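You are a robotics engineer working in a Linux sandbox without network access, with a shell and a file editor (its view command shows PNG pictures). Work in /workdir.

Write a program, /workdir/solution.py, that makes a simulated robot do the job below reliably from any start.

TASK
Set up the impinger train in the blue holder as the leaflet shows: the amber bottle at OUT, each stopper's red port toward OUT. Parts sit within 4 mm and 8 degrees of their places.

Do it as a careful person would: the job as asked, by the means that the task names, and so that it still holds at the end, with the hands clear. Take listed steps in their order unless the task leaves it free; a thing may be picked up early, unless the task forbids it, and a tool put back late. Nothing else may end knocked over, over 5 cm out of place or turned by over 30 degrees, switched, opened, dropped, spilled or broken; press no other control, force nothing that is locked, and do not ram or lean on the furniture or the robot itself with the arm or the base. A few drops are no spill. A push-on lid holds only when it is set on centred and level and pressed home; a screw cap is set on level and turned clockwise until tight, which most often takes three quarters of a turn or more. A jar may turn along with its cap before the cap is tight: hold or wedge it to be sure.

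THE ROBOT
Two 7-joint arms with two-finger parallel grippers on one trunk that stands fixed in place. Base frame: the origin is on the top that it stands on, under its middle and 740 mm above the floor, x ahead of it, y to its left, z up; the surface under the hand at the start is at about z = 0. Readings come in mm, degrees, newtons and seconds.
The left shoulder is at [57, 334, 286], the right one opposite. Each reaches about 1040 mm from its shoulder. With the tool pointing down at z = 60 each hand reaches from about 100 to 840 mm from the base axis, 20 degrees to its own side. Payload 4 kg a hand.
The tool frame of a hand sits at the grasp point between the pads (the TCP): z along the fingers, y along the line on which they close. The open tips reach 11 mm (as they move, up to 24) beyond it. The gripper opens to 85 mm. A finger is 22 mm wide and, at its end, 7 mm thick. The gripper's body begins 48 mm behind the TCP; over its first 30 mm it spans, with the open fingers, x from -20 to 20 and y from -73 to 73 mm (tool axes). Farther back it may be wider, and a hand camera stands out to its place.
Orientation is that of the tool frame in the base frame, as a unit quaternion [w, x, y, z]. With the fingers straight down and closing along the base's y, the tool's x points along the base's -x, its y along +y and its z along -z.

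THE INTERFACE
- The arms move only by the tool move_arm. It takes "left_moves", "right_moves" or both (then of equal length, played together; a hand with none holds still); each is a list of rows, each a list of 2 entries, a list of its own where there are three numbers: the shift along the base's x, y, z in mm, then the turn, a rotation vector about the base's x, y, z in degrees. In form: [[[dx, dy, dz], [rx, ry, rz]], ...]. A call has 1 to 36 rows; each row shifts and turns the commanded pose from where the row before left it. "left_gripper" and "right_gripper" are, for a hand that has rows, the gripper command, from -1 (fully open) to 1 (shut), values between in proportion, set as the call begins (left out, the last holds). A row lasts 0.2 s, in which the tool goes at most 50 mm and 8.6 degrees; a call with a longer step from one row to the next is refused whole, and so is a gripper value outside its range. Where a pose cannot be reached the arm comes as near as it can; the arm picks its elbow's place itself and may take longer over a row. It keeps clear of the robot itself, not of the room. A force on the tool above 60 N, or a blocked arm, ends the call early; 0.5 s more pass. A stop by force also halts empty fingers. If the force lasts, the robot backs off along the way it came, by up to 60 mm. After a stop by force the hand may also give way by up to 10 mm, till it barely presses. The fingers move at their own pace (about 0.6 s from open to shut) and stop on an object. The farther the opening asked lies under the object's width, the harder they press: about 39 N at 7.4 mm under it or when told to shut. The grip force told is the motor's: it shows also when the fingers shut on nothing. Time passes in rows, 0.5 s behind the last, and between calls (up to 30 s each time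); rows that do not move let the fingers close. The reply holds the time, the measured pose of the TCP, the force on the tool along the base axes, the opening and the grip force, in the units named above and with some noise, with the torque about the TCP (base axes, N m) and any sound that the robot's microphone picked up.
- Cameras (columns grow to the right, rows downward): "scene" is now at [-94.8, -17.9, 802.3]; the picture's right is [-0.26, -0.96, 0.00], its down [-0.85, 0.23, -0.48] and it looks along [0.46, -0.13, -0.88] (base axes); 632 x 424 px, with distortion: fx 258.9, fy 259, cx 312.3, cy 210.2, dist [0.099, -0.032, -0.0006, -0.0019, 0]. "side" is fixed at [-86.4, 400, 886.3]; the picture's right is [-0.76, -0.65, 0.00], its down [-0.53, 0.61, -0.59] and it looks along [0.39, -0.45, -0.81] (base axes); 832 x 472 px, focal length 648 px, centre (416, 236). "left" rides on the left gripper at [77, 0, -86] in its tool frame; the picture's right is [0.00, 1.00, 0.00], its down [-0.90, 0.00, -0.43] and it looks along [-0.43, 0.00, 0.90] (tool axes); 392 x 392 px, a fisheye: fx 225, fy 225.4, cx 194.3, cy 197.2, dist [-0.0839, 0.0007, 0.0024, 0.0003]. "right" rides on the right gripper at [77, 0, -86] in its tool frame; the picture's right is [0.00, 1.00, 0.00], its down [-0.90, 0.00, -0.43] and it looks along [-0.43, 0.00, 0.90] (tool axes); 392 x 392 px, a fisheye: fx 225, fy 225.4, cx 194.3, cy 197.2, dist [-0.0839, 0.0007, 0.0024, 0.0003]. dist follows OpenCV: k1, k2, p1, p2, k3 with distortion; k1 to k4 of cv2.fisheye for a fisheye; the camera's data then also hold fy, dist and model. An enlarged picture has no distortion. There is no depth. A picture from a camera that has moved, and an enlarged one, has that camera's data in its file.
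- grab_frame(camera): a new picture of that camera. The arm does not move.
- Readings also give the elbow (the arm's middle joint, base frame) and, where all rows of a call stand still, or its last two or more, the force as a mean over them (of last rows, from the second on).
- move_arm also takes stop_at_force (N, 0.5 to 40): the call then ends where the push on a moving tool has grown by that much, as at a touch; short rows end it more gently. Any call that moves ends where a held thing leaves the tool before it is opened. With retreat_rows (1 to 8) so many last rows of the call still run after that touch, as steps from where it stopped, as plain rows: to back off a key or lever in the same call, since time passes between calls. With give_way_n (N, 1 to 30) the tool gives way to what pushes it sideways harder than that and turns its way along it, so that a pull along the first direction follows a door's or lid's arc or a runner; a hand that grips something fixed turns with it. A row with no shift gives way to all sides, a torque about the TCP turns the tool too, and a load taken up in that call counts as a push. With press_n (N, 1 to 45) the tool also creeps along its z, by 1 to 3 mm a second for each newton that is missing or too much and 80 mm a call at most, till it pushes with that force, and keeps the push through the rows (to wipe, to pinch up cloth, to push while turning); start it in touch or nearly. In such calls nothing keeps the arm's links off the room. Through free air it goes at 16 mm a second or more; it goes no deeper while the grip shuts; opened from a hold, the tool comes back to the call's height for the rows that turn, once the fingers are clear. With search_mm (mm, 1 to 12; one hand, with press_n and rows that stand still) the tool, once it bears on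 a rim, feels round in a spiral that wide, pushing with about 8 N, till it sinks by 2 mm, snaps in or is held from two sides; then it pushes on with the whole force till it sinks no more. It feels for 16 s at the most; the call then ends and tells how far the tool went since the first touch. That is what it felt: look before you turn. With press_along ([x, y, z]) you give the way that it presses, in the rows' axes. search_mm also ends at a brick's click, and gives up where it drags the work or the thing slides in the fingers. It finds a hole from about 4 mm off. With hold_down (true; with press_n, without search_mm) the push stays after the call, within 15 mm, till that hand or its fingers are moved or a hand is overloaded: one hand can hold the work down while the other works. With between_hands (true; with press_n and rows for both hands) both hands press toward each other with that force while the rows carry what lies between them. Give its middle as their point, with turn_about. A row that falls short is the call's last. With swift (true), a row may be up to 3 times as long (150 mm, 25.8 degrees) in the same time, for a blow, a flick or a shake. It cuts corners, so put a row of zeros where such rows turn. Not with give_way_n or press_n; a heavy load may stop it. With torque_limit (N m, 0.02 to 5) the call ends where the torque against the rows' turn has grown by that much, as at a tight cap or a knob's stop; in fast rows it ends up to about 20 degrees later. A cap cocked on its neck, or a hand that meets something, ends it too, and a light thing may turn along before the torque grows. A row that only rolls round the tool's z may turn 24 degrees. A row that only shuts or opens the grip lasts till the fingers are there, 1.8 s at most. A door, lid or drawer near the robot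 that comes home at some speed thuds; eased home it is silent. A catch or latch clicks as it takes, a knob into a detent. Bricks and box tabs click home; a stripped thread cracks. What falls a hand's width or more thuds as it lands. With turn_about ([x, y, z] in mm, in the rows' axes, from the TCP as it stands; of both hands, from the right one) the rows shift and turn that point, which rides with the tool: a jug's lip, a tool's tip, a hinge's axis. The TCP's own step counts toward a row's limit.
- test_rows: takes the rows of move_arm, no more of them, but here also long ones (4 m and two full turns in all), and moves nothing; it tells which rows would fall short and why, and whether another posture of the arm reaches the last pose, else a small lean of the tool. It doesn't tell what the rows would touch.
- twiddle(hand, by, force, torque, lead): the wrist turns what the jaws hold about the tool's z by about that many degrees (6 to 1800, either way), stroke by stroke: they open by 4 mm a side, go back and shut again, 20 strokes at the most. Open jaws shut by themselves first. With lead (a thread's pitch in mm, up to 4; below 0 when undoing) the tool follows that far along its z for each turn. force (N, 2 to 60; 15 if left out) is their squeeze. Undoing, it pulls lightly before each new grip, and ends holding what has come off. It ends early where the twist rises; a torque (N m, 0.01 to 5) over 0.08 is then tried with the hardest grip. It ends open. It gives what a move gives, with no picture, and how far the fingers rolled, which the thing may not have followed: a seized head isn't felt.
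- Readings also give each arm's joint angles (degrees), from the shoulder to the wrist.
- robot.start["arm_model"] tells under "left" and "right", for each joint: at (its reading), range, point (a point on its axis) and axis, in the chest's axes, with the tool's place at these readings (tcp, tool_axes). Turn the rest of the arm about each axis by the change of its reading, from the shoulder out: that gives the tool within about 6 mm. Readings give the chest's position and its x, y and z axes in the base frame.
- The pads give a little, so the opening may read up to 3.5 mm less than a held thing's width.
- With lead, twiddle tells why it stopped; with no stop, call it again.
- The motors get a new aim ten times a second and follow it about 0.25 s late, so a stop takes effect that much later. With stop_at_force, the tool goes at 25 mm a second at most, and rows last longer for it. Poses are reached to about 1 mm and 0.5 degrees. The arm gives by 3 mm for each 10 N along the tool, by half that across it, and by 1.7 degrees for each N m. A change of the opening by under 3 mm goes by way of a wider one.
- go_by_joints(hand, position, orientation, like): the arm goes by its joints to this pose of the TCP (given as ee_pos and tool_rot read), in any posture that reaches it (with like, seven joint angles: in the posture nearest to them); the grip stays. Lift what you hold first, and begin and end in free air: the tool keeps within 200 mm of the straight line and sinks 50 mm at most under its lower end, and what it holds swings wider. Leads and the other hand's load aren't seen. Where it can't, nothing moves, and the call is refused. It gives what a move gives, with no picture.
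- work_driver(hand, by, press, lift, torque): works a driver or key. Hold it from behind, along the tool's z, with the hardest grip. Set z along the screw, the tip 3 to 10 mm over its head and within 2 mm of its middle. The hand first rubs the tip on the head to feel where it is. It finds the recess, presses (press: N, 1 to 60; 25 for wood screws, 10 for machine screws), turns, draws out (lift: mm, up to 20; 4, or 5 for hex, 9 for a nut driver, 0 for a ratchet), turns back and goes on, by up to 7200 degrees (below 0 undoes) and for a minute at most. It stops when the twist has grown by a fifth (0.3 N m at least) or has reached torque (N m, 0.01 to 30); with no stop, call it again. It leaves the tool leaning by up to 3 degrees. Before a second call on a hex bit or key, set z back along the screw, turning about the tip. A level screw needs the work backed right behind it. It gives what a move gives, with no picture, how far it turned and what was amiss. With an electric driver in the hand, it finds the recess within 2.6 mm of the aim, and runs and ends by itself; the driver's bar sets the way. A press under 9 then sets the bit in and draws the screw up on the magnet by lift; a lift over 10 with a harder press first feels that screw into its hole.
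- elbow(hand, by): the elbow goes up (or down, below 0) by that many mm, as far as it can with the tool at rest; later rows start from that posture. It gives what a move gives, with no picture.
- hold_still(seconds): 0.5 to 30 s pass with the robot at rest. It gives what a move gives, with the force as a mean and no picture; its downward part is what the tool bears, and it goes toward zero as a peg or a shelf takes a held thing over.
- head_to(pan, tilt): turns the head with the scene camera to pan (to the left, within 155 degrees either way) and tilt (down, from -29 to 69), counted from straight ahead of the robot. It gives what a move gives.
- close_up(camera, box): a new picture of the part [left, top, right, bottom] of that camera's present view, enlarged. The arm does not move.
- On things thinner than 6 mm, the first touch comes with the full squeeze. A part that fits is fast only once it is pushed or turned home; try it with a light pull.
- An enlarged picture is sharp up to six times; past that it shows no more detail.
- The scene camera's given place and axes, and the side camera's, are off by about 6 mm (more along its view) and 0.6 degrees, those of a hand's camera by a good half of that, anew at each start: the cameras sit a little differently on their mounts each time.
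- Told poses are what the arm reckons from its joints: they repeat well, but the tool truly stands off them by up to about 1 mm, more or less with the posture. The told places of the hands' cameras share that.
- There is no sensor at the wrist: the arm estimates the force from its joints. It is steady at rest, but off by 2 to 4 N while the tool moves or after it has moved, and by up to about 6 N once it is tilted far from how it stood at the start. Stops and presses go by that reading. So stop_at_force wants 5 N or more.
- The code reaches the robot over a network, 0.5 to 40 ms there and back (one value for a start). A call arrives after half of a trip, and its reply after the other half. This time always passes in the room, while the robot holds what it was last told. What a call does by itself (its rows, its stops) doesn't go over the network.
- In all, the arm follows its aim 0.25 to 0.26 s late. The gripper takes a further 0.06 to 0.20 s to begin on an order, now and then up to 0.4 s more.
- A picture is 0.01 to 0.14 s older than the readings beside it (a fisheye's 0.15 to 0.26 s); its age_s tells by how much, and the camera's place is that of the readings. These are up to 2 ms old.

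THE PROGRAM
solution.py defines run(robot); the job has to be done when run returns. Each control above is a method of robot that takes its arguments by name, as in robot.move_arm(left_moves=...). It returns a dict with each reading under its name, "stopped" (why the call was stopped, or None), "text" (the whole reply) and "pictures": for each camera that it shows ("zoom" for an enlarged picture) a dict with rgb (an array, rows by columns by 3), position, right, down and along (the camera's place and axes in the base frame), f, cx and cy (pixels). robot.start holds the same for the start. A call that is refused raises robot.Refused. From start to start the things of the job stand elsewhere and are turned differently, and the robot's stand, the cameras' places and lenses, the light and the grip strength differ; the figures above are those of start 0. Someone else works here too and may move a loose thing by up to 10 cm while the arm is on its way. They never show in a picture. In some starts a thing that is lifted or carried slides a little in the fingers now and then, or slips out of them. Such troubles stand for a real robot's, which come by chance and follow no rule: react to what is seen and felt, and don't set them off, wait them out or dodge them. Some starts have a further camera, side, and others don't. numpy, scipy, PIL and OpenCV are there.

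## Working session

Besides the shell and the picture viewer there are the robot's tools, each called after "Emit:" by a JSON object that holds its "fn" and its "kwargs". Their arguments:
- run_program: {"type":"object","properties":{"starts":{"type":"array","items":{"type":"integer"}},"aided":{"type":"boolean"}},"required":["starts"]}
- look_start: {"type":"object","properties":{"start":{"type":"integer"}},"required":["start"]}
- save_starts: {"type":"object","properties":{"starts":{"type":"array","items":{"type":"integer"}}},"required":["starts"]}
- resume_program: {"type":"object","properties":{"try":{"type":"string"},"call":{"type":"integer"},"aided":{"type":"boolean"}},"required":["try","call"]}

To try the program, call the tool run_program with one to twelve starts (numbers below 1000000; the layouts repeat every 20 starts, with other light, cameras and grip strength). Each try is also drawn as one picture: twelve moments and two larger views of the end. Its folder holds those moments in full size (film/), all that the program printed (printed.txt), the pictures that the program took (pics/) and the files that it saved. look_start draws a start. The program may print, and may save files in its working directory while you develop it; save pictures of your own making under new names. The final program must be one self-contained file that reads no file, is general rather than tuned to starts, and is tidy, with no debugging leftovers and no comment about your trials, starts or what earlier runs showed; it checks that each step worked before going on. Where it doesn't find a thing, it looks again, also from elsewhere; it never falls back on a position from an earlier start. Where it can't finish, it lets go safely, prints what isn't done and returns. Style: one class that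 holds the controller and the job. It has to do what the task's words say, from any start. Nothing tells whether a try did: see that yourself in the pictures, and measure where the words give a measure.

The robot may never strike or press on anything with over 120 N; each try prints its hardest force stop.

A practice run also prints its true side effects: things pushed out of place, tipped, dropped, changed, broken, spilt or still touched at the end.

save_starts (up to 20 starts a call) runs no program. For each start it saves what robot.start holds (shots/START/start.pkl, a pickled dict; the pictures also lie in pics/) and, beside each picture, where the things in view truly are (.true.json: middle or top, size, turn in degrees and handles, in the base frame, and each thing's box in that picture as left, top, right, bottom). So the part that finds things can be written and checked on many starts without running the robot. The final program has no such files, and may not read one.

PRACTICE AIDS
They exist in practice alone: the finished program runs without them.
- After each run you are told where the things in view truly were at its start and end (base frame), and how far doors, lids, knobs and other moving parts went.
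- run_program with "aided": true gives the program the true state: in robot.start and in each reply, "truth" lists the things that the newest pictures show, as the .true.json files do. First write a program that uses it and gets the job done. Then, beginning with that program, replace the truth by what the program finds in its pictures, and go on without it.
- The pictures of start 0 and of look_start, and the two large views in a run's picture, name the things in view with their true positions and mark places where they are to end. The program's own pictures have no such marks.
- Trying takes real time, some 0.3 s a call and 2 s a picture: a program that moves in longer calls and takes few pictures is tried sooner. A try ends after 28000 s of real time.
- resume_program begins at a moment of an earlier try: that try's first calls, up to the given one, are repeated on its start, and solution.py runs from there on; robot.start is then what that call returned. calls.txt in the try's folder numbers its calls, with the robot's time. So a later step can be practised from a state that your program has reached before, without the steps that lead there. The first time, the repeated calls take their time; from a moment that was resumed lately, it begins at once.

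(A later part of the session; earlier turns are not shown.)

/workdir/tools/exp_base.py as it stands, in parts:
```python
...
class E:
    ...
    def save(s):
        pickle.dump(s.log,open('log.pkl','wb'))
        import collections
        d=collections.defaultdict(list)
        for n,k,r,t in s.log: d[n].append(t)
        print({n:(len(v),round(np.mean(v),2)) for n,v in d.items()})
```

View /workdir/tmp/a.png

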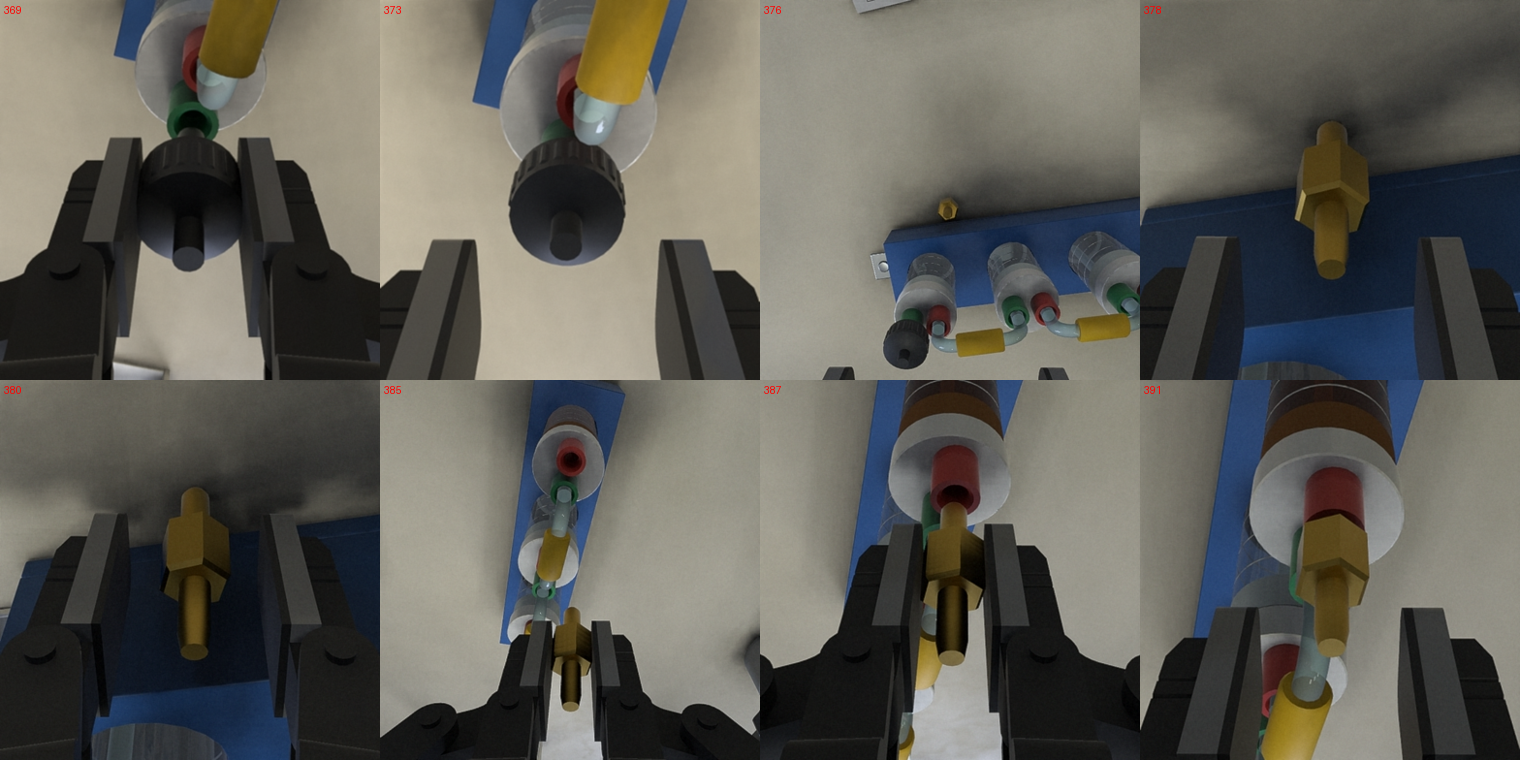

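View /workdir/tmp/b.png

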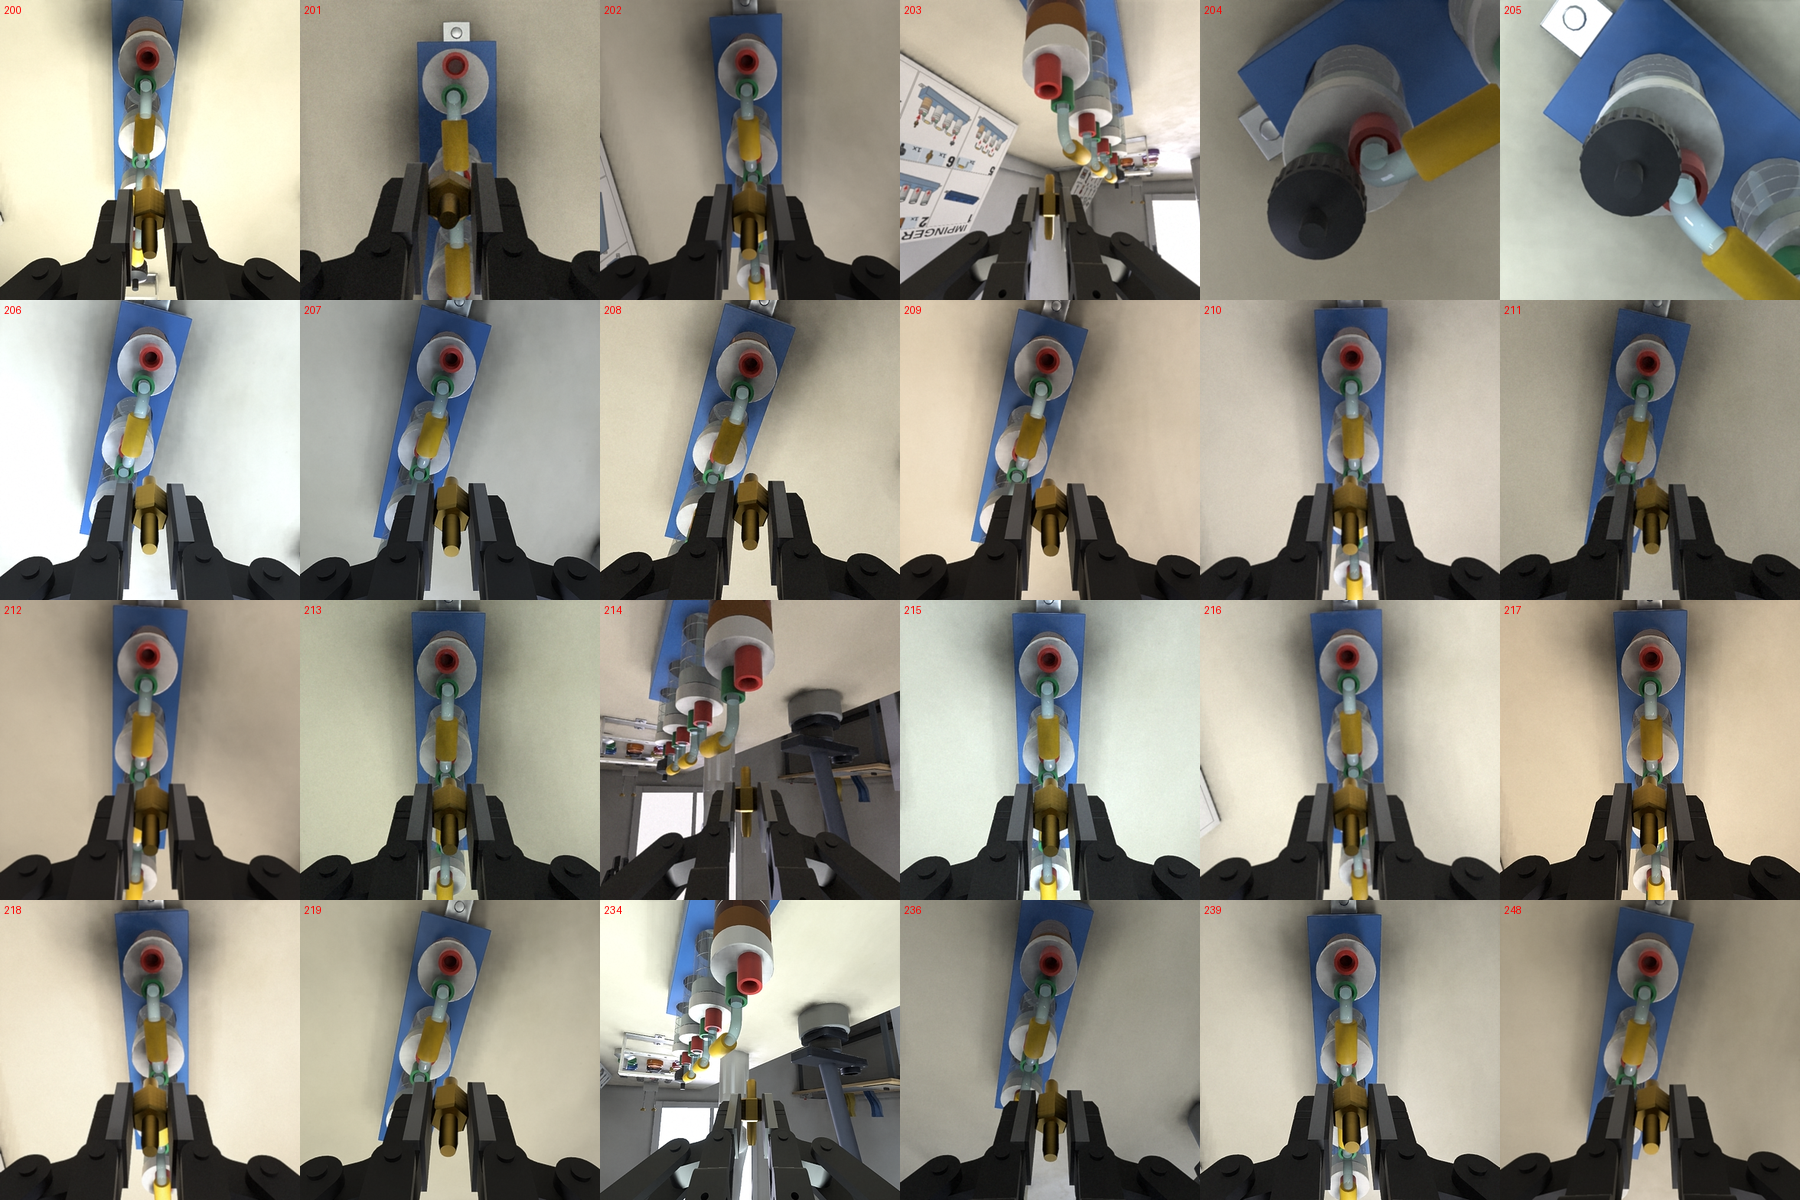

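```bash
cd /workdir; python3 - <<'EOF'
from PIL import Image,ImageDraw
import glob,os,json,numpy as np
ims=[]
for s,k in ((201,11),(203,11),(214,11),(234,11),(204,13),(205,13),(204,14),(205,14)):
    d=glob.glob(f'runs/01[67]_start{s}')[0]
    z=sorted(glob.glob(d+'/pics/*_zoom.png'),key=lambda f:int(os.path.basename(f).split('_')[0]))
    im=Image.open(z[-k]).convert('RGB'); w,h=im.size
    im=im.crop((w*.2,h*.2,w*.8,h*.8)).resize((440,440),Image.LANCZOS).point(lambda v:255*(v/255)**.7); ImageDraw.Draw(im).text((4,4),f'{s} {os.path.basename(z[-k])}',fill=(255,0,0)); ims.append(im)
M=Image.new('RGB',(440*4,880))
for i,im in enumerate(ims): M.paste(im,(440*(i%4),440*(i//4)))
M.save('tmp/a.png')
EOF
```

```text
(no output)
```

View /workdir/tmp/a.png

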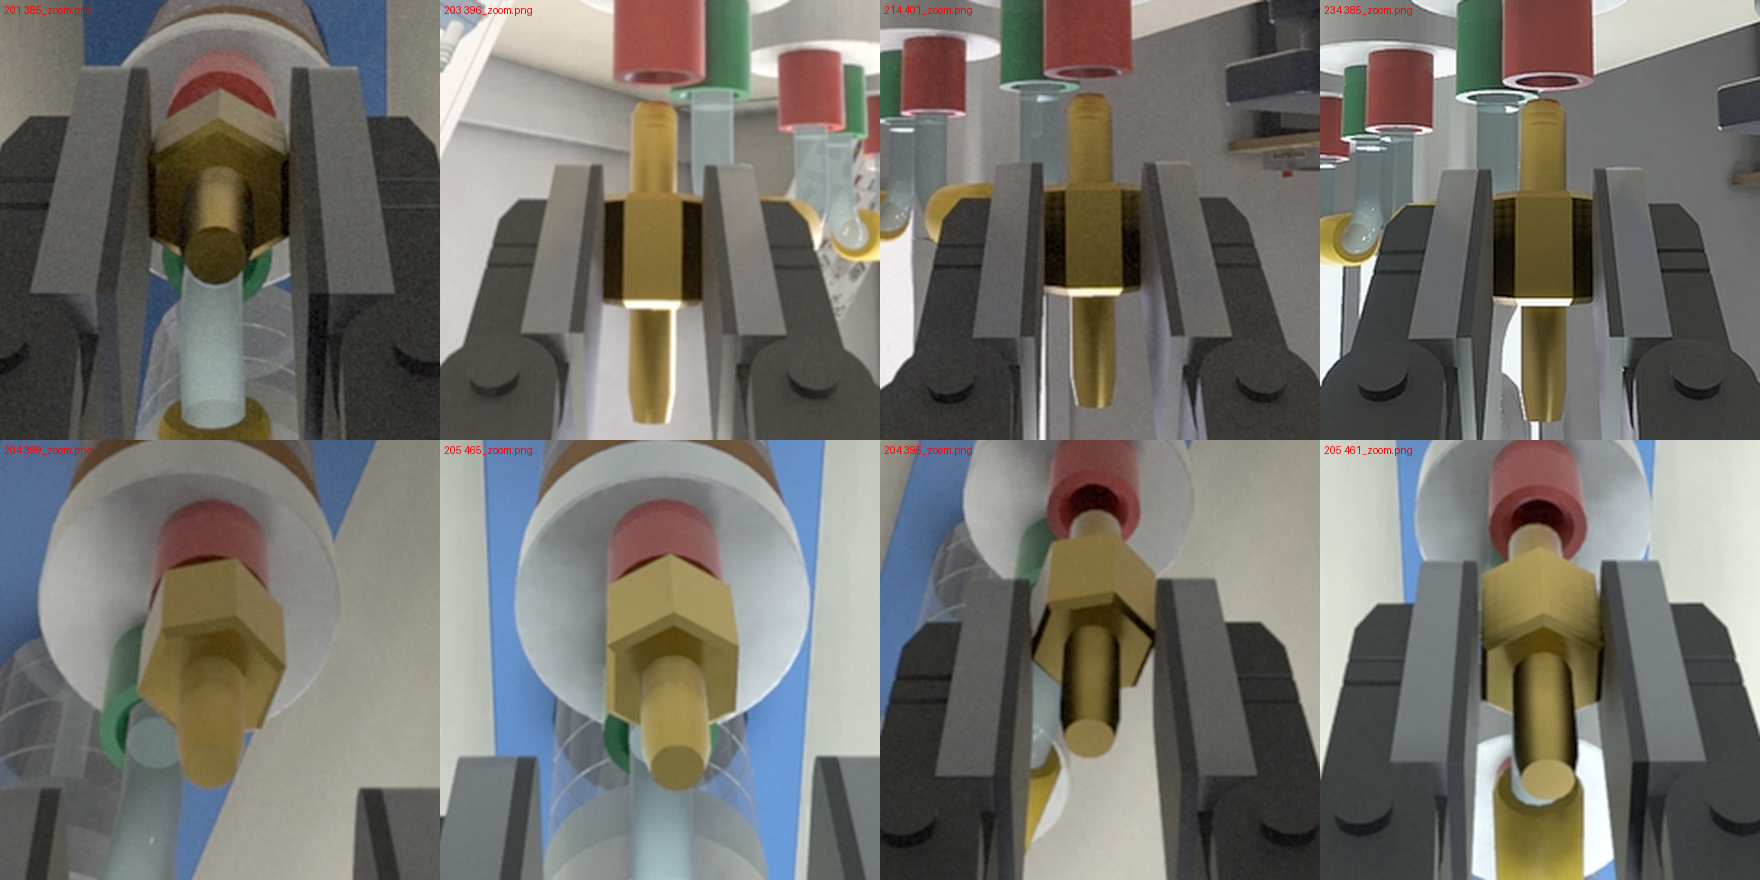

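```bash
cd /workdir; cmp solution.py runs/017_start248/solution.py && cmp solution.py runs/016_start200/solution.py && echo identical; grep -c "^class " solution.py; grep -nE "truth|pickle|open\(|_say|aided|TEST" solution.py; grep -n "#" solution.py | grep -v "# ------"; tail -16 solution.py; cat runs/01[67]_*/printed.txt | sort | uniq -c
```

```text
identical
1
188:# Each colour's hue, how far the hue may stray, and its least saturation.
265:            mask |= (abs(hue - 52) < 12) & (saturation > 0.26) & (value > 0.94)  # brass glints
499:    if what.colour == "black":  # it runs into shadows, so the thickest spots count instead of the middles
552:OPENING, RELEASE = 14, 8  # how much wider than a part the fingers open to take it and to let it go
812:GAP = 5  # how far over its socket a part is measured for the last time
813:FLAT = 0.45  # the sine of the slope under which a view no longer tells how far away a thing stands
814:DETOUR = 400  # the cost of setting a part down to take it anew

    def run(self):
        if all(self.attempt(step) for step in (self.prepare, self.find_station, self.survey)):
            self.make_room()
            while not self.held and self.build():
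                print("going over the train again")
        self.put_away()
        self.attempt(self.travel, self.parking())
        undone = [slot.kind.name for slot in self.slots if not slot.done] if self.slots else ["everything"]
        undone += ["turning a stopper's red port toward OUT" for part in self.seated()
                   if part.kind.colour == "red" and abs(self.skew(part)) > 7]
        print("not done: " + ", ".join(undone) if undone else "the train is set up")


def run(robot):
    ImpingerJob(robot).run()
      1 the amber bottle does not go in
      2 the amber bottle slid in the fingers
      1 the dip tube left the fingers
      1 the fingers cannot get at the hose barb
      1 the glass bend does not go in
      4 the glass bend slid in the fingers
      1 the hose barb slid in the fingers
      4 the stopper is not where it was
     24 the train is set up
```

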